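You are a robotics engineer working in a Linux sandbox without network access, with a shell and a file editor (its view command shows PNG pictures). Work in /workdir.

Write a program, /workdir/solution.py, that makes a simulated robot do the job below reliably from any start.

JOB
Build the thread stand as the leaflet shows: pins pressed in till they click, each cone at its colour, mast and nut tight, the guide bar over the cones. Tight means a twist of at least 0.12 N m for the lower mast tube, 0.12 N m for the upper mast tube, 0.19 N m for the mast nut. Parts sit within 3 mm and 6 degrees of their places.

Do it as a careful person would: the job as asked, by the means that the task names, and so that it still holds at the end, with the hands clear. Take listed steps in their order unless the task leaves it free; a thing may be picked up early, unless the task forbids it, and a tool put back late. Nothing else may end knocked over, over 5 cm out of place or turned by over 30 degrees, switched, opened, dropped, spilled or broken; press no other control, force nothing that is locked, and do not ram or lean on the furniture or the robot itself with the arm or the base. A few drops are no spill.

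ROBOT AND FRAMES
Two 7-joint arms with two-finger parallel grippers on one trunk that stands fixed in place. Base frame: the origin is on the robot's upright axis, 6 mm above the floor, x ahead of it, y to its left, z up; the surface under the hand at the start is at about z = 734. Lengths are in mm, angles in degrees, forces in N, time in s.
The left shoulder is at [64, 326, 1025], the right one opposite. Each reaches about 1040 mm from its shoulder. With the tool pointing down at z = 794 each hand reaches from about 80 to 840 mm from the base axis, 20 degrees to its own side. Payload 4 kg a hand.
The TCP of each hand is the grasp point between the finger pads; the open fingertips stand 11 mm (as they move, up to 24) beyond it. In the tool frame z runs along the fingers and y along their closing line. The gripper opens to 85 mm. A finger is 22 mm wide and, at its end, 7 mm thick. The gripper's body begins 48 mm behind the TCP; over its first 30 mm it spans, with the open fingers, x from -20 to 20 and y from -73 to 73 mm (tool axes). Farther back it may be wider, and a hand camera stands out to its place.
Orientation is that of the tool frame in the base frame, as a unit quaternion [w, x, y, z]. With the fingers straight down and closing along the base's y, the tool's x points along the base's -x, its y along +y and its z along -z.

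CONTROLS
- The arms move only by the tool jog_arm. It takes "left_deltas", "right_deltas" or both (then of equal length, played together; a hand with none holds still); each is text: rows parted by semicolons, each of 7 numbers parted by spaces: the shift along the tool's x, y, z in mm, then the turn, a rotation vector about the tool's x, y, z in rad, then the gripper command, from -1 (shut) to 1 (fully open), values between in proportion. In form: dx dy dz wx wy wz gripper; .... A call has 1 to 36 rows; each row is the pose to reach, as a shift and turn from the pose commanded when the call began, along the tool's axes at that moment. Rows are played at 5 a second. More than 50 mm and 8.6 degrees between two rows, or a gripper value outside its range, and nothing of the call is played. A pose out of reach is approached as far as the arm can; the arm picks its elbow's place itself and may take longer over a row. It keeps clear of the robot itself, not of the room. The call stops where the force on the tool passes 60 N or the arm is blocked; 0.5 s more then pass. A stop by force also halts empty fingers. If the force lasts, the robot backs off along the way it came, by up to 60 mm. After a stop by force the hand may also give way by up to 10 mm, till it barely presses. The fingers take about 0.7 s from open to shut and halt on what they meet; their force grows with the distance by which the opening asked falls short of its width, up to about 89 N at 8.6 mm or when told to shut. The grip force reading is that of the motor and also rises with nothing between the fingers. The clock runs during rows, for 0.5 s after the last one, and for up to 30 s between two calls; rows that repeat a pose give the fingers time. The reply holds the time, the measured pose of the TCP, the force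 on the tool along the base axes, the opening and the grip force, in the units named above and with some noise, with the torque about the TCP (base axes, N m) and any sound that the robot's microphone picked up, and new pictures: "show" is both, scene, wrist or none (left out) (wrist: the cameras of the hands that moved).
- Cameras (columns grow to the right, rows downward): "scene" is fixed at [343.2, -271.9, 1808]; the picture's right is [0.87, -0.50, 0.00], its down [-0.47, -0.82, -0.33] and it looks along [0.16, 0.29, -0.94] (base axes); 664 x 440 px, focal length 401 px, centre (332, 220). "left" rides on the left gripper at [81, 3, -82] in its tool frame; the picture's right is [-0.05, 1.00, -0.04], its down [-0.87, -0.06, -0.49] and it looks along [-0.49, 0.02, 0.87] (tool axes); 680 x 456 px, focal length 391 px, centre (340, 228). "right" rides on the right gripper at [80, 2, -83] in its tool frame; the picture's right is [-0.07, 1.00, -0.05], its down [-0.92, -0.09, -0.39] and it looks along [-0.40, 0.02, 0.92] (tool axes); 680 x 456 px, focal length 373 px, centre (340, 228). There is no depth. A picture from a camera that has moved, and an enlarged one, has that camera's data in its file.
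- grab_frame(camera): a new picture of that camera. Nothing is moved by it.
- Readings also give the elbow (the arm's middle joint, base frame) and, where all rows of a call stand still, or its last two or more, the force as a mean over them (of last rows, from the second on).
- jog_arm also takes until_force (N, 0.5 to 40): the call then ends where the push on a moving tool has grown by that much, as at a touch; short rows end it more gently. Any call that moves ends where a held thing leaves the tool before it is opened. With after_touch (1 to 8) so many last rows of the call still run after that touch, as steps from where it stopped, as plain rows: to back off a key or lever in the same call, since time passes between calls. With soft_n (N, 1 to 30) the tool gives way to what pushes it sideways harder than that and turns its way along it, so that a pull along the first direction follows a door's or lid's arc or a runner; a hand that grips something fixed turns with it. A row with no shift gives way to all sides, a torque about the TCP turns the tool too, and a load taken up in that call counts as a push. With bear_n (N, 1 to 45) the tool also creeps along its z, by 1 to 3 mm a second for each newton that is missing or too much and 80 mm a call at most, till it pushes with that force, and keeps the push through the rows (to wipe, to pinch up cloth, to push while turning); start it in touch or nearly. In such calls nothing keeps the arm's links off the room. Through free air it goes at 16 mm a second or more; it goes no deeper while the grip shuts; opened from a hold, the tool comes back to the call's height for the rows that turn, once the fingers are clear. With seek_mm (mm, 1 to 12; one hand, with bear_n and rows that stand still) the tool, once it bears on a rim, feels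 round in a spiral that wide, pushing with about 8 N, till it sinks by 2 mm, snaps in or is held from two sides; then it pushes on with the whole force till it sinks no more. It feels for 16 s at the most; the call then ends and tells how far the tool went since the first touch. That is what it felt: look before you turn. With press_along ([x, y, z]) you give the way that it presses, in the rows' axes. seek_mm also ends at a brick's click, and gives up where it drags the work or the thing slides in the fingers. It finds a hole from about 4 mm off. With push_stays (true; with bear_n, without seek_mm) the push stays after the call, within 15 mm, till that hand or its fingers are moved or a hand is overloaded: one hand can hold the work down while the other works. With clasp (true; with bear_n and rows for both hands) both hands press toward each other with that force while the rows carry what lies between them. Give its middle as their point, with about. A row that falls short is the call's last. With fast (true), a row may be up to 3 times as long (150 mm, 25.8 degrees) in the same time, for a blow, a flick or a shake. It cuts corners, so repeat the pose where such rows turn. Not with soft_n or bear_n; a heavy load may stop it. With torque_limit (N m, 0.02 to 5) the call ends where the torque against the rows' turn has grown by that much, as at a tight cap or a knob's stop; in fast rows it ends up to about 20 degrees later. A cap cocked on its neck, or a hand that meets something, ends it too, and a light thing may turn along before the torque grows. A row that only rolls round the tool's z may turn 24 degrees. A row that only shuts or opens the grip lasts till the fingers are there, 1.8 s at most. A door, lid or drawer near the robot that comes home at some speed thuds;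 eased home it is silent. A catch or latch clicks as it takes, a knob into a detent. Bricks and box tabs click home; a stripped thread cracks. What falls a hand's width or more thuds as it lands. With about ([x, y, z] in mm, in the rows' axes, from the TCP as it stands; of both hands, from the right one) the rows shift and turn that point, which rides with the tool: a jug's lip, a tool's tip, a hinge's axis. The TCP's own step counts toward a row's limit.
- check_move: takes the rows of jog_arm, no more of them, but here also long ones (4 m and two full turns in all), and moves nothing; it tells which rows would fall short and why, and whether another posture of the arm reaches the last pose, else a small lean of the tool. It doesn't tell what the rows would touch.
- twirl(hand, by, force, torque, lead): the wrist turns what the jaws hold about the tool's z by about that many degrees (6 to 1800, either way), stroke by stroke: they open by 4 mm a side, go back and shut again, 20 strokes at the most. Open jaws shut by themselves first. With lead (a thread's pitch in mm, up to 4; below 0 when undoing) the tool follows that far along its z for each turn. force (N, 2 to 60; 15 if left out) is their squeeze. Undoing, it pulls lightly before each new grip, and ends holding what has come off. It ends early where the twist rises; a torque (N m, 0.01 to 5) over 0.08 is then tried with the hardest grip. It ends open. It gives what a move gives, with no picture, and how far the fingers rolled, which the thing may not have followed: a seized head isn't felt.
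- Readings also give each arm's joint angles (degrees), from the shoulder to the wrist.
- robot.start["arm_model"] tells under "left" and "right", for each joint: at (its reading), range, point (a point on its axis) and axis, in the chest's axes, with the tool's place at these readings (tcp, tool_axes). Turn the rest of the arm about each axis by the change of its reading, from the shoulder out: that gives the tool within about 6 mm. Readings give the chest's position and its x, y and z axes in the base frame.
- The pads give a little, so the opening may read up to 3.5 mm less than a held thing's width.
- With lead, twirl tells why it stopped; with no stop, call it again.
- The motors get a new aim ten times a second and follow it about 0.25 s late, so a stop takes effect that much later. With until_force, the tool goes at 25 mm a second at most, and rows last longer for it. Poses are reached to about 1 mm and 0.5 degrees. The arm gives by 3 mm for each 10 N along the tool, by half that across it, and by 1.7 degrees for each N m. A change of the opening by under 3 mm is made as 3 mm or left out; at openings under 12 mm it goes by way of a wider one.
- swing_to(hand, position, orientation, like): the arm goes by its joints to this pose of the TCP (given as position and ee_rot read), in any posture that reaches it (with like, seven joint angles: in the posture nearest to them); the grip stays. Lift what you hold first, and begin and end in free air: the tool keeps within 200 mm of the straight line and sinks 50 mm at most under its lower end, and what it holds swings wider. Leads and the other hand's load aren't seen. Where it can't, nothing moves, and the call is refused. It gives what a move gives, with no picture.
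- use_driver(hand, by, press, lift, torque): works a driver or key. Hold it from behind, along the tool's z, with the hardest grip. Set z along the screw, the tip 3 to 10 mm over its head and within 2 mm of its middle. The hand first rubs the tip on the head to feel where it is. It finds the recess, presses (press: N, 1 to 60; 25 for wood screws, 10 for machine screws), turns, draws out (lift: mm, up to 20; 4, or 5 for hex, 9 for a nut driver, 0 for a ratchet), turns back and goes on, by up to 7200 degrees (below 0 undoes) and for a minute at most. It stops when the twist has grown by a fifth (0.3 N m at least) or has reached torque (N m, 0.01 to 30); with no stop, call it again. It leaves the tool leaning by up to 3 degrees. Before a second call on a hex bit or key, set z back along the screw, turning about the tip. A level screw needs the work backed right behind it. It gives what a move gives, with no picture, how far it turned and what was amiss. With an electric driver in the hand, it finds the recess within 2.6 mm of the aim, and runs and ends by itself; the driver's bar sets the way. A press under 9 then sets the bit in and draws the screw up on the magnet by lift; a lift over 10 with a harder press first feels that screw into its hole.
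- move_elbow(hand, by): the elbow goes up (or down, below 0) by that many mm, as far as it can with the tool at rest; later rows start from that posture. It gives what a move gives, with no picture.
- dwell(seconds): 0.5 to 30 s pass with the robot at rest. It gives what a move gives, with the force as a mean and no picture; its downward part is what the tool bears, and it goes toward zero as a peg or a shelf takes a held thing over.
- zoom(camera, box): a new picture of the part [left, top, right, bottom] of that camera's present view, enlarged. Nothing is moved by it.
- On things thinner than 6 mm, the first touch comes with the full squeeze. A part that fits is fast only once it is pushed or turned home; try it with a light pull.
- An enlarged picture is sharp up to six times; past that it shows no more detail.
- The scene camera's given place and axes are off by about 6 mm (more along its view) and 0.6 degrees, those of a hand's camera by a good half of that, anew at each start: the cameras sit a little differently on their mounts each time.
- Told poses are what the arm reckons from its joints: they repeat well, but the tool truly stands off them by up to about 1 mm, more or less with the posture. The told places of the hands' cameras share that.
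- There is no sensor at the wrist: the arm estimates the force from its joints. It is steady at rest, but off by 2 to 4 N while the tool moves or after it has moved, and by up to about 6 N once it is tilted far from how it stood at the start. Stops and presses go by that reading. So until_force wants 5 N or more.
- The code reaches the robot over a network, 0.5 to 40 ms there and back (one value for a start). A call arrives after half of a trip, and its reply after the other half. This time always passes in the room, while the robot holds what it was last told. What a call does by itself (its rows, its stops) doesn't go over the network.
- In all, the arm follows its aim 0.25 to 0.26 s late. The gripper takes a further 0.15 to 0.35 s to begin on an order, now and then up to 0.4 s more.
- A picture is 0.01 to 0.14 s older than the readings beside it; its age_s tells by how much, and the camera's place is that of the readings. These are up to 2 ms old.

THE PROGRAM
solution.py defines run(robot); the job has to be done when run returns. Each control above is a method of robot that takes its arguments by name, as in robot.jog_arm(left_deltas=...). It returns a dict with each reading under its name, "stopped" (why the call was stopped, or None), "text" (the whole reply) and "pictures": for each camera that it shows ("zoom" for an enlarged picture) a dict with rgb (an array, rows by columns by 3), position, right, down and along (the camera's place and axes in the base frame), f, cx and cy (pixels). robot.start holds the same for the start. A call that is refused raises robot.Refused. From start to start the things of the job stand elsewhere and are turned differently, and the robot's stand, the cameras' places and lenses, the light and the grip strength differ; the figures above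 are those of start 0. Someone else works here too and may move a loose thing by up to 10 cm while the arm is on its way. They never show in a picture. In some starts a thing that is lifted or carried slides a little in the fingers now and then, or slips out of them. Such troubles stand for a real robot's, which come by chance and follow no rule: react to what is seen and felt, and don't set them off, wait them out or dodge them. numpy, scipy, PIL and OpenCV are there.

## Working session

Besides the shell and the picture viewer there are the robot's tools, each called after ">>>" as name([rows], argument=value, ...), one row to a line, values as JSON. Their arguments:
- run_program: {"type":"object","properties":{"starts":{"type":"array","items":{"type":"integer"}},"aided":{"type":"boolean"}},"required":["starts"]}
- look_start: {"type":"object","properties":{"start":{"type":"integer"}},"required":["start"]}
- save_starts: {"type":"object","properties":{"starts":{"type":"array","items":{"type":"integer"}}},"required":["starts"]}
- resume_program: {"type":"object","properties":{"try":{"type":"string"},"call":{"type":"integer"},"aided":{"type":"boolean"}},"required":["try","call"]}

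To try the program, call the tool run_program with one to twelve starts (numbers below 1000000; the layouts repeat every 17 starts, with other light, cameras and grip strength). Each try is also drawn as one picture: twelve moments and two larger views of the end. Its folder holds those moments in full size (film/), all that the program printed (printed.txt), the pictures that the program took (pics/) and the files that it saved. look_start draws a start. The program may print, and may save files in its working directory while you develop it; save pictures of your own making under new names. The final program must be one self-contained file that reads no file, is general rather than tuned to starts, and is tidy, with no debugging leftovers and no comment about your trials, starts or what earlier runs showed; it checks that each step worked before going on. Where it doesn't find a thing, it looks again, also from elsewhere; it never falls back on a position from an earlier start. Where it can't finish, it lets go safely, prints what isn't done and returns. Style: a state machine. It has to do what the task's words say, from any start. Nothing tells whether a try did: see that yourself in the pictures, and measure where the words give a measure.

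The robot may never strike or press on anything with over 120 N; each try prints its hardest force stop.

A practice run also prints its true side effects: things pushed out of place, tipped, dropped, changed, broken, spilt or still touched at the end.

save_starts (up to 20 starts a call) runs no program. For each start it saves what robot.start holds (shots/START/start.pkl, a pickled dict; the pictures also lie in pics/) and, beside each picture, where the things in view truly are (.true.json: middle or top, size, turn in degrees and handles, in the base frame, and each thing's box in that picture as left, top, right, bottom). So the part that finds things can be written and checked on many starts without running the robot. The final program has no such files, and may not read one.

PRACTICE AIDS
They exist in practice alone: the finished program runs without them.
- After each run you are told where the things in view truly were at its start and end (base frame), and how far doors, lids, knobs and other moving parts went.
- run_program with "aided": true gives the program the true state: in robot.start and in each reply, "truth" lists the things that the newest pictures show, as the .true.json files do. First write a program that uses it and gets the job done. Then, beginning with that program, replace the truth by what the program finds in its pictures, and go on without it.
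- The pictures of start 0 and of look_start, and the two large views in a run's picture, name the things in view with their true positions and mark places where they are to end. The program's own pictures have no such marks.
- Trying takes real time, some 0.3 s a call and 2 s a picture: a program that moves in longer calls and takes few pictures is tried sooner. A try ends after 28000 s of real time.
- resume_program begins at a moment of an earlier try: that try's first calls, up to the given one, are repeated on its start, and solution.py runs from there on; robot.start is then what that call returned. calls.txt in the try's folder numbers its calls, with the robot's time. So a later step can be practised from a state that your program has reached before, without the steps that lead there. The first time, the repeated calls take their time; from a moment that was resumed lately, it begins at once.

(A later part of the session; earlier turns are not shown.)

```bash
cd /workdir && cat src/40_arm.py src/50_bench.py
```

```text
# -------------------------------------------------------------------- arms

UPPER_ARM, FOREARM, WRIST, STRETCH = 420.8, 314.4, 309.6, 722.0
OPEN, INWARD, PITCH, AMPLE_TWIST = 85.0, 0.22, 1.25, 0.5


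class Setback(Exception):
    """A step did not work and has to be tried anew."""


def tool_axes(yaw, lean=(0, 0, 0)):
    """The tool pointing down, its camera toward yaw, then leant by a turn."""
    return turn(lean) @ turn(np.multiply.outer(yaw, UP)) @ np.diag([1.0, -1.0, -1.0])


class Arm:
    def __init__(self, robot, side):
        self.robot, self.side = robot, side
        self.sign = 1 if side == "left" else -1
        self.model = robot.start["arm_model"][side]
        self.chest = Pose(robot.start["chest position"], np.transpose(robot.start["chest axes"]))
        self.shoulder = self.chest.at([*self.model["point"][0][:2], 0])
        self.lens_error, self.joint_error, self.clicked = np.zeros(6), np.zeros(7), False
        self.read(robot.start)
        self.opening, self.load, self.watched = OPEN, None, None
        picture = robot.start["pictures"][side]
        self.lens = self.pose.inverse() * camera_pose(picture)
        self.focal, self.middle = picture["f"], np.array([picture["cx"], picture["cy"]])

    def read(self, reply):
        def reading(name):
            return np.array(reply[f"{self.side}_{name}"], float)

        R = Rotation.from_quat(np.roll(reading("ee_rot"), -1)).as_matrix()
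        self.told, self.elbow = Pose(reading("position"), R), reading("elbow")
        self.width, self.joints = float(reading("width")), reading("joint angles")
        self.clicked |= any(sound in str(reply.get("heard")) for sound in ("snap", "click"))
        self.hinges, link = [], self.chest
        for point, axis, angle in zip(self.model["point"], self.model["axis"],
                                      self.joints - self.model["at"]):
            self.hinges.append((link.at(point), link.R @ axis))
            link = link * Pose().turned(turn(angle * unit(axis)), np.array(point))
        self.pose = self.trued(self.told, self.hinges)
        return reply

    @property
    def twisted(self):
        """Whether the hand is empty and the shoulder has flipped over, which narrows its reach."""
        return self.joints[1] < -20 and abs(self.joints[2]) > 80 and not self.load

    def trued(self, pose, hinges):
        """A pose that the arm has told, rid of the errors of its joints' readings."""
        for (point, axis), error in zip(hinges, self.joint_error):
            pose = pose.turned(turn(axis * error), point)
        return pose

    def posture(self, p, R):
        """Stretch of the arm, bend and roll of its wrist, with the elbow up."""
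        span = p - WRIST * R[..., 2] - self.shoulder
        stretch = norm(span)
        cosine = (FOREARM**2 + stretch**2 - UPPER_ARM**2) / (2 * FOREARM * stretch)
        rise = (np.arcsin(span[..., 2] / stretch) - np.arccos(np.clip(cosine, -1, 1)))[..., None]
        forearm = heading(azimuth(span)) * np.cos(rise) + UP * np.sin(rise)
        roll = np.degrees(np.arctan2(dot(forearm, R[..., 1]), dot(forearm, R[..., 0])))
        return stretch, angle_between(forearm, R[..., 2]), roll

    def strain(self, p, R):
        """0 for an easy pose of the tool, 1 at the limits of the joints."""
        stretch, bend, roll = self.posture(p, R)
        return np.max([(stretch - 660) / (STRETCH - 660), (320 - stretch) / 50, (bend - 98) / 16,
                       (30 - bend) / 18, (abs(roll) - 120) / 42, 0 * roll], axis=0)

    def course(self, stops, step=48.0, angle=8.2):
        """Poses, a row apart, that lead through the stops and ease into each."""
        def bearing(p, axis):
            return azimuth(p - WRIST * axis - self.shoulder)

        def coordinates(pose):
            lean = Rotation.from_matrix(swing(-UP, pose.axis)).as_rotvec(degrees=True)
            spin = azimuth(turn(-lean) @ pose.R[:, 0]) - bearing(pose.p, pose.axis)
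            roll = self.posture(pose.p, pose.R)[2]
            if np.allclose(pose.R, self.pose.R, atol=0.15) and norm(pose.p - self.pose.p) < 350:
                roll = -self.sign * self.joints[6]
            return np.r_[pose.p, lean, roll + wrap(spin - roll)]

        def pose_at(c):
            return Pose(c[:3], tool_axes(c[6] + bearing(c[:3], turn(c[3:6]) @ -UP), c[3:6]))

        poses = []
        for a, b in itertools.pairwise(map(coordinates, stops)):
            pieces = [p.inverse() * q for p, q in itertools.pairwise(map(pose_at, np.linspace(a, b, 11)))]
            rows = 10 * max(max(norm(piece.p) / step, piece.angle / angle) for piece in pieces)
            if rows > 1e-3:
                speeds = np.r_[0.6, np.ones(int(np.ceil(max(rows - 1.35, 0)))), 0.6, 0.15]
                poses += map(pose_at, a + np.outer(np.cumsum(speeds) / speeds.sum(), b - a))
        return poses + stops[-1:]

    def deltas(self, poses):
        rows, twist = [], np.zeros(3)
        for pose in poses:
            step = self.pose.inverse() * pose
            short = Rotation.from_matrix(step.R).as_rotvec()
            twist = min(short, short - 2 * np.pi * unit(short), key=lambda way: norm(way - twist))
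            rows.append(" ".join(f"{v:.5f}" for v in (*step.p, *twist, 2 * self.opening / OPEN - 1)))
        return {f"{self.side}_deltas": ";".join(rows)}

    def jog(self, poses, **options):
        return self.read(self.robot.jog_arm(**self.deltas(poses), **options))

    def move(self, *stops, step=48.0, brisk=False):
        poses = self.course([self.pose, *stops], step, 16.0 if brisk else 8.2)
        while poses:
            count = 1
            while count < min(36, len(poses)) and (self.pose.inverse() * poses[count]).angle < 160:
                count += 1
            stopped, end = self.jog(poses[:count], fast=brisk)["stopped"], poses[count - 1]
            if not stopped and 4 < norm(self.pose.p - end.p) < 40:
                stopped = self.jog(self.course([self.pose, end]))["stopped"]
            if stopped or norm(self.pose.p - end.p) > 10:
                raise Setback(f"the {self.side} arm {stopped or 'fell short'}")
            poses = poses[count:]

    def can_follow(self, poses):
        some = poses[::-(len(poses) // 36 + 1)][::-1]
        return "every row is in reach" in self.robot.check_move(**self.deltas(some))["text"]

    def lower(self, pose):
        """Goes down toward a pose till it touches something. Returns the reply."""
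        reply = self.jog(self.course([self.pose, pose], 3.5)[:36], until_force=8)
        if reply["stopped"] and "force" not in reply["stopped"]:
            raise Setback(f"the {self.side} arm {reply['stopped']}")
        return reply

    def bear(self, force, rows, inward=0.0, **options):
        """Presses down. Aiming inward offsets the outward thrust of an arm under load."""
        way = unit(-UP + inward * heading(azimuth(self.shoulder - self.pose.p))) @ self.pose.R
        reply = self.jog([self.pose] * rows, bear_n=force, press_along=way.tolist(), **options)
        if re.search("limit|left the tool", str(reply["stopped"])):
            raise Setback(f"the {self.side} arm {reply['stopped']}")
        return reply

    def grip(self, opening):
        self.opening = min(opening, OPEN)
        self.jog([self.pose])

    def run_down(self, way):
        """Spins a part down its thread, by that many mm at most. Tells if it was felt to seat."""
        left = 360 * way / PITCH
        for _ in range(10):
            reply = self.read(self.robot.twirl(hand=self.side, by=float(np.clip(left, 150, 1800)),
                                               force=30, torque=0.14, lead=PITCH))
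            LOG('twirl', reply.get('fingers rolled'), reply.get('strokes'), reply['stopped'], self.pose.p)
            self.opening, rolled = self.width, abs(reply.get("fingers rolled", 0))
            left -= rolled
            if reply["stopped"] and not re.search("torque asked for|too hard", reply["stopped"]):
                raise Setback(f"the {self.side} arm {reply['stopped']}")
            if reply["stopped"] and rolled < 25 or left < 0:
                return bool(reply["stopped"])
        return False

    def tighten(self):
        """Turns on slowly with the hardest grip, till the twist is ample or the pads slide."""
        self.grip(0)
        for _ in range(3):
            poses = [self.pose * Pose(R=turn(UP * angle)) for angle in np.linspace(0.4, 10, 25)]
            reply = self.jog(poses, torque_limit=AMPLE_TWIST)
            LOG('tighten', (self.pose.inverse() * poses[0]).angle, reply[self.side+'_moment'], reply['stopped'], self.joints[6])
            if reply["stopped"]:
                return

    def unfold(self, pose):
        """Goes to a pose in free air by the joints, and ends with the elbow up."""
        _, bend, roll = self.posture(pose.p, pose.R)
        like = [-self.sign * azimuth(pose.p - WRIST * pose.axis - self.shoulder),
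                25, 0, 75, 0, bend, -self.sign * roll]
        self.read(self.robot.swing_to(
            hand=self.side, position=pose.p.tolist(), like=[float(a) for a in like],
            orientation=np.roll(Rotation.from_matrix(pose.R).as_quat(), 1).tolist()))

    def viewpoint(self, target, yaw, slant, distance):
        """The tool's pose from which its camera looks at a point."""
        pitch = angle_between(self.lens.axis, UP)
        R = tool_axes(yaw, heading(yaw + 90.0) * (slant - pitch))
        return Pose(target - R @ self.lens.at(UP * distance), R)

    def snap(self, target=None, extent=None):
        """A picture of the hand's camera; with an extent, enlarged to that many mm round a target."""
        if extent:
            ray = (self.pose * self.lens).local(target)
            half = self.middle * max(extent * self.focal / ray[2] / self.middle[1], 1 / 6)
            if half[0] < 0.85 * self.middle[0]:
                spot = np.clip(self.middle + self.focal * ray[:2] / ray[2], half, 2 * self.middle - half)
                box = np.r_[spot - half, spot + half].astype(int).tolist()
                return View(self, self.robot.zoom(camera=self.side, box=box)["pictures"]["zoom"])
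        return View(self, self.robot.grab_frame(camera=self.side)["pictures"][self.side])

# ------------------------------------------------------------------- bench

SURE, LIKELY, FAINT = 0.42, 0.24, 0.16


class Step:
    """A part to mount, and its seat in the base's frame.

    On its way down, the part meets what it goes onto at the height mouth over the seat, and
    rests at the height play till it is pressed home, or turned home with at least the twist."""

    def __init__(self, number, shape, seat, onto=None, play=0.0, twist=None):
        self.number, self.shape, self.seat = number, shape, Pose(seat)
        self.onto, self.play, self.twist = onto, play, twist
        self.mouth = onto.seat.p[2] + onto.shape.length - seat[2] if onto else 10.1
        self.done, self.screwed, self.tries = False, False, 0


class Kit:
    """The parts of the stand, and the leaflet's steps."""

    def __init__(self, size, colours):
        self.size, self.base, self.bar = size, Base(size), Bar(size)
        self.cones = [Lathe(f"{colour} cone", CONE, colour, size, (50, 70), (58, 73), (32, 55))
                      for colour in colours]
        shaft = (68, 94), (50, 80), (32, 62), (18, 48)
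        self.upper = Lathe("upper mast tube", UPPER, "brass", size, *shaft)
        self.lower = Lathe("lower mast tube", LOWER, "steel", size, *shaft)
        self.holder = Lathe("cone holder", HOLDER, "black", size, (6.5, 17))
        self.pin = Lathe("pin", PIN, "steel", size, (14.5, 46), (44, 70), (54, 72), (30, 60))
        self.nut = Lathe("mast nut", NUT, "black", size, (3, 11.5))
        self.shapes = [*self.cones, self.upper, self.lower, self.holder, self.bar, self.pin, self.nut]
        holes, stud, up = self.base.holes, self.base.stud, UP * size
        pins = [Step(2, self.pin, hole - 10.1 * up, play=7) for hole in holes]
        lower = Step(3, self.lower, stud + 0.5 * up, play=5, twist=0.12)
        holders = [Step(4, self.holder, pin.seat.p + 13.1 * up, pin) for pin in pins]
        cones = [Step(5, cone, pin.seat.p + 17 * up, pin) for cone, pin in zip(self.cones, pins)]
        upper = Step(6, self.upper, stud + 97.3 * up, lower, play=5, twist=0.12)
        bar = Step(7, self.bar, stud + 194 * up, upper)
        nut = Step(8, self.nut, stud + 211 * up, upper, play=8.5, twist=0.19)
        self.steps = [*pins, lower, *holders, *cones, upper, bar, nut]


class Bench:
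    """What is known of the table and of the things on it."""

    def __init__(self):
        self.table, self.kit, self.base = 740.0, None, None
        self.loose, self.suspects, self.doubted = [], [], []
        self.leaflet = self.clutter = np.zeros((0, 3))
        self.bare = self.first_roughness = None

    def mounted(self, base=None):
        return [Part(step.shape, (base or self.base.pose) * step.seat)
                for step in self.kit.steps if step.done]

    def seat(self, step):
        return self.base.pose * step.seat

    def on_seat(self, part, step):
        """Whether a part has gone onto its place, even if it is not yet home."""
        error = self.seat(step).inverse() * part.pose
        return norm(error.p[:2]) < 3 and -3 < error.p[2] < step.play + 3 and error.tilt < 7

    def parts(self, without=None):
        return [part for part in self.loose + self.mounted() if part is not without]

    def beside(self, part):
        return [other for other in self.parts() if not other.overlaps(part)]

    def due(self):
        """The steps that come next in the leaflet."""
        steps = [step for step in self.kit.steps if not step.done]
        return [step for step in steps if step.number == steps[0].number]

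    def urgency(self, step, parts=None):
        """2 if a loose part for the step is on its seat, 1 if one is in the way near the base."""
        def near(part):
            return (abs(self.base.pose.local(part.skin)[:, :2]) < self.base.shape.half + 15).all(1).any()

        return max((2 if self.on_seat(part, step) else int(near(part))
                    for part in parts or self.loose if part.shape is step.shape), default=0)

    def missing(self, shape):
        wanted = sum(step.shape is shape for step in self.kit.steps)
        return wanted - sum(part.shape is shape for part in self.parts())

    def obstacles(self, without=None):
        """Points on everything, and under the guide bar, where a hand could not rise."""
        parts = [self.base, *self.parts(without)] if self.base else []
        under = [part.skin - UP * depth for part in parts if isinstance(part.shape, Bar)
                 for depth in np.arange(30, part.middle[2] - self.table - 60, 30)]
        return np.vstack([self.leaflet, *under, *(part.skin for part in parts)])

    def map_table(self, views):
        """Notes where the table is bare, and where the boards have pegs, racks or rims."""
        search = Search(views)
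        if self.first_roughness is None:
            self.first_roughness = self.roughness(search)
        cells = WORK_AREA.points(np.argwhere(np.ones(WORK_AREA.shape))).reshape(*WORK_AREA.shape, 3)
        under_base = (abs(self.base.pose.local(cells)[..., :2]) < self.base.shape.half + 19).all(2)
        plain = (search.share("plain", self.table + 3) > 0.5) | under_base
        patches, _ = ndimage.label(ndimage.binary_opening(plain, iterations=4))
        self.bare = ndimage.binary_closing(patches == np.median(patches[under_base]))
        rough = cells[(search.share("plain", self.table + 15) < 0.5) & ~self.bare]
        known = cKDTree(np.vstack([part.skin[:, :2] for part in [self.base, *self.parts()]]))
        self.clutter = rough[known.query(rough[:, :2])[0] > 5] + UP * (self.table + 21)

    def roughness(self, search):
        return np.array([search.share("rough", self.table + height) for height in (5, 13, 21)])

    def changed(self, search):
        """The cells near which something has come to lie since the table was first seen."""
        now = self.roughness(search)
        news = ((now > 0.7) * (now - self.first_roughness)).clip(0).mean(0)
        return ndimage.maximum_filter(ndimage.gaussian_filter(news, 1.5), 31) > 0.25

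    def rests(self, shape, manner):
        """The poses in which a shape may stand, lean or lie."""
        levels = table, board, higher = self.table + np.array([0, 1.1, 2.2]) * BOARD_HEIGHT
        if shape is self.kit.bar:
            level = {"stands": board + 1, "leans": table, "lies": higher}[manner]
            return [shape.rest(2, way, level) for way in range(0, 360, 3)]
        squat = shape.length < 2 * shape.radius
        if manner == "stands":
            return [shape.rest(0, 0, level) for level in levels]
        if manner == "leans":
            stances = [(20, table)] if shape.radius > 12 else []
        else:
            stances = [(shape.lying_tilt, level) for level in levels]
            stances += [(shape.lying_tilt + propped, table) for propped in (-16, 12)]
        ways = range(0, 360, 20 if squat else 8)
        return ([shape.rest(tilt, way, level) for tilt, level in stances for way in ways]
                + [shape.rest(180, 0, level) for level in levels if squat])

    def ground(self, points):
        """The height of the base, or else of the table, under points."""
        over_base = (abs(self.base.pose.local(points)[..., :2]) < self.base.shape.half - 2).all(-1)
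        return np.where(over_base, self.base.pose.p[2], self.table)

    def above_ground(self, part):
        return (part.skin[:, 2] - self.ground(part.skin)).min() > -2.5

    def fit_freely(self, shape, pose, views):
        part = fit(Part(shape, pose), views, (2, 3, 2, 1.5, 1, 1), (2, 2, 2), (2, 2, 2), screens=self.parts())
        part.score *= self.above_ground(part)
        return part

    def fit_lying(self, shape, pose, views):
        """The fits of a round part that lies flat near a pose, with its foot at either end.

        They are favoured, since a part is more often flat than propped."""
        middle = pose.at(shape.middle)
        ground = float(self.ground(middle))
        levels = {ground, max(ground, self.table + BOARD_HEIGHT)}
        for level, way in itertools.product(levels, azimuth(pose.axis) + np.array([0, 180])):
            rest = shape.rest(shape.lying_tilt, way, level).shifted(middle * [1, 1, 0])
            rest = Search(views).polish(shape, rest, flat=True)
            part = fit(Part(shape, rest), views, (2, 1.5, 1, 1), (2, 2, 0.05), (0.05, 0.05, 2),
                       screens=self.parts())
            part.score *= 1.2 * self.above_ground(part)
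            yield part

    def check_parts(self, views, parts):
        """Forgets those of the loose parts that the pictures don't show where they were."""
        for part in [part for part in parts if sum(view.sees(part) for view in views) > 1]:
            seen = fit(part, views, (3, 2, 1, 1), (1, 1, 1), (1, 1, 1), screens=self.beside(part))
            if seen.score < 0.6 * part.score:
                self.loose.remove(part)
            elif part.pose.tilt < 30:
                part.pose = plumbed(seen)

    def check_suspect(self, views, suspect):
        """Accepts a suspect, or doubts it, by enlarged pictures of it."""
        shape, pose = suspect.shape, suspect.pose
        fits = [fit(suspect, views, (4, 3, 2, 1.5, 1, 1), (2, 2, 2), (2, 2, 2), screens=self.beside(suspect))]
        if pose.tilt > 60 and shape is not self.kit.bar:
            fits += [self.fit_freely(shape, reversed_pose(shape, pose), views),
                     *self.fit_lying(shape, pose, views)]
        seen = likeliest(fits)
        LOG('INSPECT', shape.name, suspect.middle, suspect.score, '->', seen.score, seen.support, seen.middle-suspect.middle, round(seen.pose.tilt)); SHOW(views, [seen])
        if seen.score > 0.3:
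            suspect.pose = seen.pose
            self.accept([suspect], 0)
        else:
            self.doubted.append(suspect)

    def find_parts(self, views, around=None, anywhere=False):
        """Looks for the parts that are missing: on their seats, standing, leaning or lying.

        What is only faintly seen is noted as a suspect."""
        kit, search, candidates = self.kit, Search(views), []
        lost = {step.shape for step in self.due() if step.tries and self.missing(step.shape)}
        for step, shape in itertools.product(self.due(), lost):
            for height in np.arange(step.play / 2, min(step.mouth, 24), 5):
                part = Part(shape, self.seat(step).shifted(UP * height))
                candidates.append(fit(part, views, (3, 2, 1, 1), (1, 1, 3), (2, 2, 4), screens=self.beside(part)))
        self.accept(candidates)
        area = ~WORK_AREA.near(self.leaflet[self.leaflet[:, 2] > self.table + 25], 9)
        if around is not None:
            area &= WORK_AREA.near([around], 220)
        changed = anywhere or self.changed(search)
        for manner, shape in itertools.product(("stands", "leans", "lies"), kit.shapes):
            if not self.missing(shape):
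                continue
            allowed = area & ~WORK_AREA.near([part.middle for part in self.parts()], 10)
            cap = [("pale", UP * 81 * kit.size)] * (manner == "lies" and shape in kit.cones)
            poses = search.guesses(shape, self.rests(shape, manner), self.missing(shape) + 4,
                                   shape.spots + cap, allowed & (manner == "stands" or changed))
            if manner == "lies" and shape is not kit.bar:
                candidates += [part for pose in poses for part in self.fit_lying(shape, pose, views)]
                poses += [reversed_pose(shape, pose) for pose in poses]
            if manner != "stands":
                poses = [search.polish(shape, pose) for pose in poses]
            candidates += [self.fit_freely(shape, pose, views) for pose in poses]
            LOG(manner, shape.name, [(c.middle.round().tolist(), round(c.pose.tilt), round(float(c.score), 2)) for c in sorted(candidates,key=lambda c:-c.score) if c.shape is shape][:2]) if poses and not anywhere else 0
            self.accept([part for part in candidates if part.shape is shape])
        self.suspects = []
        for part in sorted(candidates, key=lambda part: -part.score):
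            alike = [other for other in self.suspects + self.doubted if other.shape is part.shape]
            enough = sum(other.shape is part.shape for other in self.suspects) > self.missing(part.shape) + 1
            if part.score > FAINT and self.has_room(part) and not (enough or any(map(part.overlaps, alike))):
                self.suspects.append(part)

    def has_room(self, part):
        """Whether such a part is missing, and would not be in the place of another one."""
        threaded = any(norm(self.seat(step).local(part.middle)[:2]) < 8 for step in self.due())
        others = [other for other in self.parts() if other.shape is part.shape or not threaded]
        return self.missing(part.shape) and not any(map(part.overlaps, others))

    def accept(self, candidates, score=SURE):
        """Takes the best of the candidates for the parts that are missing."""
        for part in sorted(candidates, key=lambda part: -part.score):
            if part.score > score and self.has_room(part):
                part.pose = plumbed(part)
                self.loose.append(part)

    def find_base(self, views):
        """Looks for the base plate. The first time, it tells the kit's size and order of colours."""
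        def poses():
            if self.base:
                yield self.base.pose
            levels = self.table + (np.zeros(1) if self.kit else np.arange(-24, 25, 8))
            rests = [shape.rest(0, way, level) for level in levels for way in range(0, 360, 2)]
            for label, colour in itertools.product(shape.labels[[0, 3]], ("red", "blue", "green")):
                yield from search.guesses(shape, rests, 2, [(colour, label)] + shape.spots)

        search, shape = Search(views), self.kit.base if self.kit else Base(1)
        for pose in poses():
            base = fit(Part(shape, pose), views, (8, 5, 3, 2, 1, 1), (6, 6, 6), (0, 0, 2),
                       0 if self.kit else 0.03, screens=self.mounted(pose) if self.kit else ())
            if base.score > 0.5:
                self.kit = self.kit or Kit(base.size, read_labels(views, base))
                self.base, base.shape, base.size = base, self.kit.base, 1.0
                self.table = base.pose.p[2] - BASE_HEIGHT * self.kit.size
                return
        raise Setback("the base is not found")


def plumbed(part):
    """A part's pose; quite upright if it is round and stands nearly so."""
    stands = part.pose.tilt < 3 and isinstance(part.shape, Lathe)
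    return Pose(part.middle - part.shape.middle) if stands else part.pose


def reversed_pose(shape, pose):
    return pose.turned(turn(180 * pose.R[:, 0]), pose.at(shape.middle))


def read_labels(views, base):
    """The colours of the base's labels, in the order of its holes."""
    labels = base.pose.at(base.shape.labels * base.size)
    votes = {colour: sum(sample(view.paints[colour], view.project(labels)[None])[0] for view in views)
             for colour in COLOURS}
    return max(itertools.permutations(COLOURS),
               key=lambda order: sum(int(votes[colour][k]) for k, colour in enumerate(order)))


def find_leaflet(points, table):
    """Points all over the leaflet, a card folded like a tent, from the features printed on it."""
    points = points[(abs(points - [800, 0, table + 190]) < [500, 800, 160]).all(1)]
    if len(points) < 30:
        raise Setback("the leaflet is not found")
    a, b, c = points[np.random.default_rng(0).integers(len(points), size=(3, 200))]
    normals = np.cross(b - a, c - a)
    near = abs(dot(points - a[:, None], unit(normals)[:, None])) < 4
    points = points[near[np.argmax(near.sum(1) * (norm(normals) > 1))]]
    normal = np.linalg.svd(points - points.mean(0), full_matrices=False)[2][2]
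    along = unit(np.cross(UP, normal))
    face = Pose(points.mean(0), np.c_[along, np.cross(normal, along), normal])
    low, high = np.sort(face.local(points), 0)[[2, -3]]
    front = face.at(sheet((low + high) / 2, *((high - low)[:2] / 2 + 40), 12))
    ridge, back = front[np.argmax(front[:, 2])], np.cross(UP, along)
    return np.vstack([front, front - 2 * np.outer((front - ridge) @ back, back)])
```

```bash
cd /workdir && cat src/60_planning.py src/20_shapes.py
```

```text
# ---------------------------------------------------------------- planning

CRUISE, HOVER, LEEWAY = 150.0, 18.0, 11.0
MOST_LEAN, WATCH_YAW = 63.0, 110.0

# A way to take a part: the tool's pose, and the part's width between the fingers.
# In a rough grasp the part may turn as the fingers shut.
Grasp = collections.namedtuple("Grasp", "cost arm part pose width rough")


def gaps(points, boxes):
    """How near the points come to each of the boxes, up to 40 mm."""
    points = points[((points > boxes.min((0, 1)) - 40) & (points < boxes.max((0, 1)) + 40)).all(1)]
    outside = np.maximum(boxes[:, :1] - points, points - boxes[:, 1:]).clip(0)
    return np.sqrt(dot(outside, outside).min(1, initial=1600))


def cheapest(options):
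    return min(options, key=lambda option: option[0], default=None)


class Planner:
    """Chooses poses and ways for the hands that are within reach and clear of things."""

    def __init__(self, bench, arms):
        self.bench, self.arms, self.failed = bench, arms, []

    def raised(self, pose, load=None, height=CRUISE):
        """The pose, lifted till the hand and its load are that high over the table."""
        points = np.vstack([*corners(hand_boxes(40)), *([load.skin] if load else [])])
        return pose.shifted(UP * max(0, self.bench.table + height - pose.at(points)[:, 2].min()))

    @staticmethod
    def above(pose, load):
        """The pose, lifted till the open fingers are well over the part that they were round."""
        tips = pose.at(corners(hand_boxes(40)[:2]))[..., 2].min()
        return pose.shifted(UP * (pose.at(load.skin)[:, 2].max() + 28 - tips))

    def cost(self, arm, pose, width, load, obstacles, start):
        """How awkward it is to take up or put down a load at this pose; inf if it can't be."""
        if arm.strain(pose.p, pose.R) > 1:
            return np.inf
        boxes = hand_boxes(width + LEEWAY)
        body = pose.at(corners(boxes[8:]))
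        floor = self.bench.table + np.where(WORK_AREA.read(self.bench.bare, body), 8, 30)
        stops = [pose, self.above(pose, load), self.raised(pose, load)]
        strain = arm.strain(np.array([stop.p for stop in stops]), pose.R).max()
        if strain > 1 or (body[..., 2] < floor).any():
            return np.inf
        room = gaps(pose.local(obstacles), boxes)
        if room.min() < 1.5:
            return np.inf
        failures = sum(int(abs(pose.R[:, 1] @ bad.R[:, 1]) > 0.85) + int(pose.R[:, 0] @ bad.R[:, 0] > 0.85)
                       for bad in self.failed if norm(bad.p - pose.p) < 25)
        roll = abs(arm.posture(pose.p, pose.R)[2] - arm.posture(start.p, start.R)[2])
        return 2 * strain**2 + 4 * np.sum((1 - room / 10).clip(0) ** 3) + 1.5 * failures + roll / 1500

    @staticmethod
    def holds(part, tilts=None):
        """Poses of the tool at a part's grips, each with its width, its stretch and a rank."""
        shape, standing = part.shape, part.pose.tilt < 30
        tilts = tilts or (range(-45, 46, 9) if standing else range(-180, 180, 10))
        for rank, grip in enumerate(shape.grips[:2] if standing and shape.slim else shape.grips):
            stretch = part.pose.at(np.linspace(grip.low, grip.high, 20))
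            tilt, yaw = np.array(list(itertools.product(tilts, grip.yaws)), float).T
            yaw += azimuth(part.pose.R[2]) * isinstance(shape, Lathe)
            for R in tool_axes(yaw, heading(yaw + 90) * tilt[:, None]):
                pad = grip.low + UP * (11 * abs(R[2, 0]) + 10 * max(0, -R[2, 2]))
                pose = Pose(pad - R[:, 2] * (fingertip(grip.width) - 10), R)
                yield part.pose * pose, grip.width, stretch, rank * (6 if standing and shape.slim else 1)

    @staticmethod
    def rough_holds(part):
        """The like for taking a part from any side, only to bring it out into the open."""
        skin = part.skin - part.middle
        for yaw, tilt, aside in itertools.product(range(0, 360, 10), range(-45, 46, 15), (0, -6, 6)):
            R = tool_axes(yaw, heading(yaw + 90.0) * tilt)
            across = skin @ R[:, 1]
            width = np.ptp(across)
            if width < OPEN - 6:
                offset = R @ [aside, across.min() + width / 2, 6 - fingertip(width)]
                yield Pose(part.middle + offset, R), width, part.middle[None], width / 8

    def grasps(self, part, tilts=None, rough=False):
        """The ways to take a part, with the tool tilted against the part's axis."""
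        skin, options = part.skin, []
        obstacles, clutter = (points[norm(points - part.middle) < far] for points, far in
                              ((self.bench.obstacles(part), 330), (self.bench.clutter, 90)))
        for pose, width, stretch, rank in self.rough_holds(part) if rough else self.holds(part, tilts):
            if abs(pose.R[2, 1]) > 0.3 or -pose.axis[2] < np.cos(np.radians(MOST_LEAN)):
                continue
            boxes, tip = hand_boxes(width + LEEWAY), fingertip(width)
            lack = skin[:, 2].min() + 1.5 - pose.at(corners(hand_boxes(width)[:2]))[..., 2].min()
            pose = pose.shifted(UP * max(0, lack))
            x, _, z = pose.local(stretch).T
            bite = np.minimum(tip - z, 11 - abs(x)).max()
            if bite < 1 or gaps(pose.local(skin), boxes).min() < 1:
                continue
            x, y, z = pose.local(clutter).T
            snags = np.sum((abs(x) < 13) & (abs(abs(y) - boxes[0, 0, 1] - 3) < 8) & (z < tip))
            risk = (((180 - pose.tilt) / 35) ** 2 + 4 * abs(pose.R[2, 1]) + 1 / bite + 0.1 * rank
                    + 1.5 * snags / (snags + 10))
            load = Part(part.shape, pose.inverse() * part.pose)
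            for arm in self.arms:
                crossing = np.clip(arm.sign * (self.bench.base.middle - part.middle)[1] / 300, 0, 2)
                cost = self.cost(arm, pose, width, load, obstacles, arm.pose)
                if cost < np.inf:
                    cost += risk + crossing + 0.3 * (arm.watched is not None)
                    options.append(Grasp(cost, arm, part, pose, width, rough))
        return options

    def placing(self, arm, load, width, goal, obstacles, start):
        """The best pose of the tool to hold its load at the goal, with its cost, or None."""
        shape, kit, table, options = load.shape, self.bench.kit, self.bench.table, []
        staged = goal.at(shape.skin)[:, 2].min() < table + 1
        screwed = shape in (kit.lower, kit.upper, kit.nut) and not staged
        slack = staged * (shape.slack if goal.tilt < 1 else min(shape.slack, 10))
        fingers = corners(hand_boxes(width)[:8])
        for yaw, ease in itertools.product(shape.turns, {0, slack / 2, slack}):
            pose = goal * Pose(R=turn(UP * yaw)) * load.pose.inverse()
            lean = 180 - pose.tilt - ease
            if not 0 <= lean < (30 if screwed and shape is kit.nut else MOST_LEAN):
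                continue
            if ease:
                pose = pose.turned(turn(unit(np.cross(UP, pose.axis)) * ease), goal.p)
                pose = pose.shifted(UP * (table - pose.at(load.skin)[:, 2].min()))
            if pose.at(fingers)[..., 2].min() > table - 3:
                hidden = (shape is kit.nut) * abs(pose.R[:, 1] @ heading(-WATCH_YAW * arm.sign))
                cost = (self.cost(arm, pose, width, load, obstacles, start) + (lean / 45) ** 2
                        + ease / 40 + 0.9 * (screwed and lean > 3) + 0.3 * hidden)
                options += [(cost, pose)] if cost < np.inf else []
        return cheapest(options)

    def transfer(self, grasps, goal):
        """The grasp that is best for bringing a part to the goal, or None."""
        best, placings = None, {}
        for grasp in sorted(grasps, key=lambda grasp: grasp.cost):
            if best and grasp.cost > best.cost:
                break
            load = Part(grasp.part.shape, grasp.pose.inverse() * grasp.part.pose)
            hold = (grasp.arm, *np.r_[load.pose.p, load.middle, 20 * load.pose.axis].round())
            if hold not in placings:
                placings[hold] = self.placing(grasp.arm, load, grasp.width, goal,
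                                              self.bench.obstacles(grasp.part), grasp.pose)
            if placings[hold] and (not best or grasp.cost + placings[hold][0] < best.cost):
                best = grasp._replace(cost=grasp.cost + placings[hold][0])
        return best

    def stages(self, part, tilt):
        """The part put down with that tilt at bare spots of the table, the handiest first."""
        shape, table = part.shape, self.bench.table
        ways = range(0, 360, 30 if isinstance(shape, Bar) else 60 if 5 < tilt < 175 else 360)
        rests = [shape.rest(tilt, way, table) for way in ways]
        room = ndimage.distance_transform_edt(self.bench.bare) * WORK_AREA.step
        others = cKDTree(self.bench.obstacles(part)[:, :2])
        places = WORK_AREA.points(np.argwhere(room[::8, ::8] > 15) * 8)
        free = np.minimum(WORK_AREA.read(room, places), others.query(places[:, :2])[0]).clip(0, 70)
        costs = (norm((places - part.middle)[:, :2]) + 1.5 * norm((places - [520, 0, 0]) * [1, 0.7, 0])
                 - 4 * free)
        used = {rest: [] for rest in rests}
        for place, rest in itertools.product(places[np.argsort(costs)], rests):
            stage = Part(shape, rest.shifted(place))
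            if (all(norm(place - other) > 90 for other in used[rest])
                    and WORK_AREA.read(room, stage.skin).min() > 8
                    and others.query(stage.skin[::5, :2])[0].min() > 20):
                used[rest].append(place)
                yield stage

    def way_round(self, part, seat):
        """A grasp and a place to put a part down, from where it can be taken better."""
        def options(grasps, tilt):
            for stage in itertools.islice(self.stages(part, tilt), 60 if tilt else 10):
                grasp = onward = self.transfer(grasps, stage.pose)
                if grasp and tilt < 150:
                    upright = shape.rest(0, 0, self.bench.table).shifted(stage.middle * [1, 1, 0])
                    onward = self.transfer(self.grasps(stage), upright if tilt > 30 and shape.slack else seat)
                if onward:
                    yield grasp.cost + onward.cost, grasp, stage.pose

        shape = part.shape
        tilts = [shape.lying_tilt]
        if isinstance(shape, Lathe) and (shape.slack or part.pose.tilt < 5):
            tilts.insert(0, 0)
        for tilt, rough in [(tilt, False) for tilt in tilts] + [(part.pose.tilt, True)]:
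            option = cheapest(itertools.islice(options(self.grasps(part, rough=rough), tilt), 4))
            if option:
                return option[1:]
        return None, None

    def clear(self, arm, pose, obstacles, margin):
        """Whether the hand and its load keep that far from everything."""
        room = gaps(pose.local(obstacles), hand_boxes(max(arm.opening, arm.width))).min()
        if arm.load:
            skin = arm.load.shape.skin
            box = np.array([[skin.min(0), skin.max(0)]])
            room = min(room, gaps((pose * arm.load.pose).local(obstacles), box)[0])
        return room > margin

    def routes(self, arm, goal):
        """Stops that lead up, across and down to the goal; the lowest way first."""
        def climb(pose, height):
            top = self.raised(pose, arm.load, height)
            span = top.p - WRIST * top.axis - arm.shoulder
            excess = span[2] - np.sqrt(max(STRETCH**2 - span[:2] @ span[:2], 0))
            if excess <= 0 or top.p[2] < pose.p[2] + 1:
                return [top]
            inward = norm(span[:2]) - np.sqrt(STRETCH**2 - span[2] ** 2)
            return [top.shifted(-UP * min(excess, top.p[2] - pose.p[2])),
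                    top.shifted(-inward * heading(azimuth(span)))]

        obstacles = self.bench.obstacles()
        for height in np.arange(CRUISE, 360, 40):
            up, down = climb(arm.pose, height), climb(goal, height)[::-1]
            across = [up[-1], *arm.course([up[-1], down[0]], 25, 12)]
            if all(self.clear(arm, pose, obstacles, 15) for pose in across):
                yield [*up, *down, goal]

    def viewpoints(self, arm, target, yaw, slant, distance):
        """Poses near the wanted one from which the camera looks at the target."""
        obstacles = self.bench.obstacles()
        for farther, aside, flatter in itertools.product(
                (0, 70, 140, 220, 320), (0, -15, 15, -30, 30, -50, 50), (0, -7, 7, -15)):
            pose = arm.viewpoint(target, yaw + aside * arm.sign, slant + flatter, distance + farther)
            if (arm.strain(pose.p, pose.R) < 0.9 and arm.posture(pose.p, pose.R)[0] > 380
                    and self.raised(pose, arm.load).p[2] == pose.p[2]
                    and self.clear(arm, pose, obstacles, 30)):
                yield pose

    def apart(self, arm, pose, other, way):
        """Whether an arm at a pose leaves room for the other one on its way."""
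        def bones(arm, pose):
            hand = pose.at([(0, 0, 0), (80, 0, -90), (0, 0, -100), (0, 0, -200), (0, 0, -WRIST)])
            return np.vstack([hand, np.linspace(hand[-1], arm.shoulder + UP * 450, 8)[1:4]])

        passed = np.vstack([bones(other, stop) for stop in way])
        return norm(bones(arm, pose)[:, None] - passed).min() > 215

    def shortfall(self, base):
        """By how much the arms fail to get a hand upright over the mast, with the base here."""
        wrist = (base * self.bench.kit.steps[-1].seat).p + UP * (75 + WRIST)
        return min(norm(wrist - arm.shoulder) for arm in self.arms) - STRETCH

    def drag(self):
        """The shortest pull on the base's stud that brings it within reach over bare table."""
        base, options = self.bench.base, []
        for way in heading(np.arange(90.0, 271.0, 10.0)):
            pose = base.pose
            for length in range(5, 200, 5):
                stud = pose.at(base.shape.stud)
                lever = stud - pose.p
                trail = np.degrees(np.cross(lever, 5 * way)[2] / (85**2 + lever @ lever))
                pose = pose.turned(turn(UP * trail), stud).shifted(5 * way)
                if not WORK_AREA.read(self.bench.bare, pose.at(base.shape.skin)).all():
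                    break
                options.append((length + 5 * max(0, self.shortfall(pose) + 12), length * way))
        return cheapest(options)

# ------------------------------------------------------------------- parts

# Lowest and highest hue (degrees), saturation and value (0 to 1) of each paint.
PAINTS = {
    "red": ((-28, 0.42, 0.15), (21, 1, 1)),
    "yellow": ((28, 0.30, 0.25), (72, 1, 1)),
    "green": ((80, 0.15, 0.10), (180, 1, 1)),
    "blue": ((195, 0.20, 0.15), (265, 1, 1)),
    "brass": ((20, 0.55, 0.15), (65, 1, 1)),
    "steel": ((-60, 0, 0.10), (300, 0.6, 1)),
    "pale": ((-60, 0, 0.5), (300, 0.4, 1)),
    "black": ((-60, 0, 0), (300, 0.4, 0.48)),
}
COLOURS = ("red", "yellow", "green", "blue")

# Sizes of a kit whose pins stand 64 mm apart. Profiles are (radius, height).
PIN = [(0, 0), (3.7, 0), (3.7, 10.1), (7.2, 10.1), (7.2, 13), (3.8, 13), (3.8, 71.9),
       (1.9, 76.3), (0, 76.3)]
TUBE = [(0, 0), (8.3, 0), (8.3, 4.2), (10.5, 4.2), (10.5, 15.2), (6.3, 15.2), (6.3, 96), (3.8, 96)]
LOWER = TUBE + [(3.8, 104.2), (2.9, 106.3), (0, 106.3)]
UPPER = TUBE + [(3.8, 121), (2.9, 122.6), (0, 122.6)]
HOLDER = [(4.3, 0), (18.4, 0), (18.4, 3.9), (12.9, 3.9), (12.9, 19.5), (8.7, 30.8), (4.3, 30.8)]
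CONE = [(13.5, 0), (21.1, 0), (21.1, 4.8), (25.7, 8.5), (17.9, 75.9), (11.5, 77.6),
        (10.4, 85.4), (7.6, 85.4)]
NUT = [(4.2, 0), (8.9, 0), (8.9, 4.3), (13.1, 4.3), (13.1, 13.6), (4.2, 13.6)]
ROW = (-96, -32, 32, 96)
BASE_HEIGHT, BOARD_HEIGHT = 17.3, 8.7

# A place to take a part by: an upright stretch of it, its width, and the ways the hand may face.
Grip = collections.namedtuple("Grip", "low high width yaws")


def line(a, b, spacing=4.0):
    """Points along an edge, each with the stretch of the edge that it stands for."""
    a, b = np.array(a, float), np.array(b, float)
    count = int(np.ceil(norm(b - a) / spacing))
    step = (b - a) / count
    return np.c_[a + np.outer(np.arange(count) + 0.5, step), np.tile(step, (count, 1))]


def ring(centre, radius):
    count = int(np.clip(2 * radius, 8, 32))
    out = radius * heading(np.arange(count) * 360 / count)
    return np.c_[centre + out, np.cross(UP, out) * 2 * np.pi / count]


def rectangle(centre, half_x, half_y, spacing=4.0):
    corners = np.array([(-1, -1, 0), (1, -1, 0), (1, 1, 0), (-1, 1, 0), (-1, -1, 0)])
    corners = centre + corners * [half_x, half_y, 0]
    return np.vstack([line(a, b, spacing) for a, b in itertools.pairwise(corners)])


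def sheet(centre, half_x, half_y, spacing=6.0):
    x, y = (np.linspace(-h, h, int(2 * h / spacing) + 2) for h in (half_x, half_y))
    return centre + np.array([(a, b, 0) for a in x for b in y])


class Lathe:
    """A round part. Its frame has z along its axis and its origin in its foot.

    Put down with a lean of up to its slack, it rocks back onto its foot."""
    long_way, turns = UP, range(0, 360, 10)

    def __init__(self, name, profile, paint, size, *grips):
        self.name = name
        self.r, self.z = size * np.array(profile, float).T
        self.radius, self.length = self.r.max(), self.z.max()
        self.girth = max(5, 0.7 * self.radius_at(self.length / 2))
        self.middle = UP * self.length / 2
        self.core = self.middle + np.linspace(-UP, UP, 11) * max(0, self.length / 2 - 1.5 * self.girth)
        self.slim = self.length > 6 * self.radius
        self.slack = 0 if self.slim else 0.6 * np.degrees(np.arctan2(self.r[1], self.length / 2))
        self.spots = [(paint, UP * self.length * share) for share in (0.3, 0.5, 0.7)]
        self.normals = unit(np.c_[np.diff(self.z), -np.diff(self.r)])
        corners = np.c_[self.r, 0 * self.r, self.z]
        self.flanks = np.vstack([line(a, b) for a, b, n in zip(corners, corners[1:], self.normals)
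                                 if n[0] > 0.5])
        bends = np.diff(np.r_[-180, azimuth(self.normals), 180])
        self.rims = np.vstack([ring(UP * z, r) for r, z, bend in zip(self.r, self.z, bends)
                               if r > 0 and bend > 30])
        self.skin = np.vstack([self.rims, *(ring(UP * p[2], p[0]) for p in self.flanks)])[:, :3]
        self.grips = [Grip(UP * low, UP * high, 2 * self.radius_at(low + 3), self.turns)
                      for low, high in size * np.array(grips)]

    def radius_at(self, z):
        return np.interp(z, self.z + 1e-6 * np.arange(len(self.z)), self.r, 0, 0)

    def edges(self, eye):
        """The outline and the rims that are seen from a point of its frame."""
        r, _, z, dr, _, dz = self.flanks.T
        cosine = (r + dr / dz * (eye[2] - z)) / max(norm(eye[:2]), 1e-6)
        parts = [self.rims]
        for side in (1, -1):
            out = heading(azimuth(eye) + side * np.degrees(np.arccos(np.clip(cosine, -1, 1))))
            flank = np.c_[out[:, :2] * r[:, None], z, out[:, :2] * dr[:, None], dz]
            parts.append(flank[abs(cosine) < 1])
        edges = np.vstack(parts)
        points = edges[:, :3]
        rays = unit(eye - points)
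        nearest = -dot(points[:, :2], rays[:, :2]) / (dot(rays[:, :2], rays[:, :2]) + 1e-9)
        levels = np.unique(np.r_[self.z - 0.05, self.z + 0.05])
        ways = np.c_[(levels - points[:, 2:]) / (rays[:, 2:] + 1e-9), nearest, 1 + 0 * nearest]
        passed = points[:, None] + np.maximum(ways, 0)[..., None] * rays[:, None]
        inside = norm(passed[..., :2]) < self.radius_at(passed[..., 2]) - 0.2
        return edges[~(inside & (ways > 0.5)).any(1)]

    def rest(self, tilt, way, level):
        """Its pose on a level surface, leant one way, with its middle over the origin."""
        R = turn(heading(way + 90.0) * tilt)
        p = -R @ self.middle
        p[2] = level - (self.skin @ R[2]).min()
        return Pose(p, R)

    def lying_tilt(self):
        return min(range(80, 120), key=lambda tilt: self.rest(tilt, 0, 0).at(self.middle)[2])


class Base:
    """The base plate. Its origin is the middle of its top, x runs along the holes."""
    name, long_way, slim = "base", (1, 0, 0), False

    def __init__(self, size):
        self.middle = np.zeros(3)
        self.half = size * np.array([130.8, 50.3])
        self.holes = size * np.array([(x, -17.5, 0) for x in ROW])
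        self.labels = size * np.array([(x, -43.1, 0) for x in ROW])
        self.stud = size * np.array([0, 34.85, 0])
        self.outline = np.vstack([rectangle(self.middle, *self.half, 12),
                                  *(ring(hole, 3.8 * size) for hole in self.holes),
                                  *(rectangle(p, 10.55 * size, 3.3 * size) for p in self.labels)])
        self.outline[:, 3:] = 4 * unit(self.outline[:, 3:])
        self.spots = [("pale", size * np.array([x, y, 0])) for x in (-115, 115) for y in (-30, 38)]
        self.skin = np.vstack([sheet(self.middle, *self.half), self.stud + UP * 10 * size])
        self.grips = [Grip(self.stud + UP * 2, self.stud + UP * 9, 7.6 * size, Lathe.turns)]

    def edges(self, eye):
        return self.outline

    def rest(self, tilt, way, level):
        return Pose(UP * (level + BASE_HEIGHT), turn(UP * way))


class Bar:
    """The guide bar. Its origin is the foot of its hub, its stem runs along -y."""
    name, long_way, turns = "guide bar", (1, 0, 0), [0]
    slim, slack, girth, lying_tilt = False, 0, 5, 3.7

    def __init__(self, size):
        eyelets = [ring((x, -52.3, 11.7), 3.3) for x in ROW]
        beam = rectangle((0, -52.3, 11.7), 108.4, 7.4, 8)
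        beam = beam[(abs(beam[:, 0]) > 7) | (beam[:, 1] < -50)]
        stem = [line((x, -45, 11.7), (x, -11, 11.7)) for x in (-6.8, 6.8)]
        hub = [ring(UP * 15.6, 10.6), ring(UP * 15.6, 4.2)]
        self.outline = size * np.vstack([beam, *eyelets, *stem, *hub])
        self.outline[:, 3:] = 4 * unit(self.outline[:, 3:])
        self.middle = size * np.array([0, -35, 7.8])
        spots = [(0, -52.3), (-82, -52.3), (82, -52.3), (0, -15), (-48, -52.3), (48, -52.3), (0, -34)]
        self.core = size * np.array([(x, y, 11.7) for x, y in spots])
        self.spots = [("white", spot) for spot in self.core]
        top = self.outline[:, :3]
        self.skin = np.vstack([top, top * [1, 1, -1] + UP * 15.6 * size])
        places = [(0, -28.5, (90, 270))] + [(x, -52.3, (0, 180)) for x in (-30, 30)]
        self.grips = [Grip(size * np.array([x, y, 2]), size * np.array([x, y, 10]), 14 * size, yaws)
                      for x, y, yaws in places]

    def edges(self, eye):
        return self.outline

    def rest(self, tilt, way, level):
        R = turn(UP * way) @ turn([tilt, 0, 0])
        p = -R @ self.middle
        p[2] = level - (self.skin @ R[2]).min()
        return Pose(p, R)
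```

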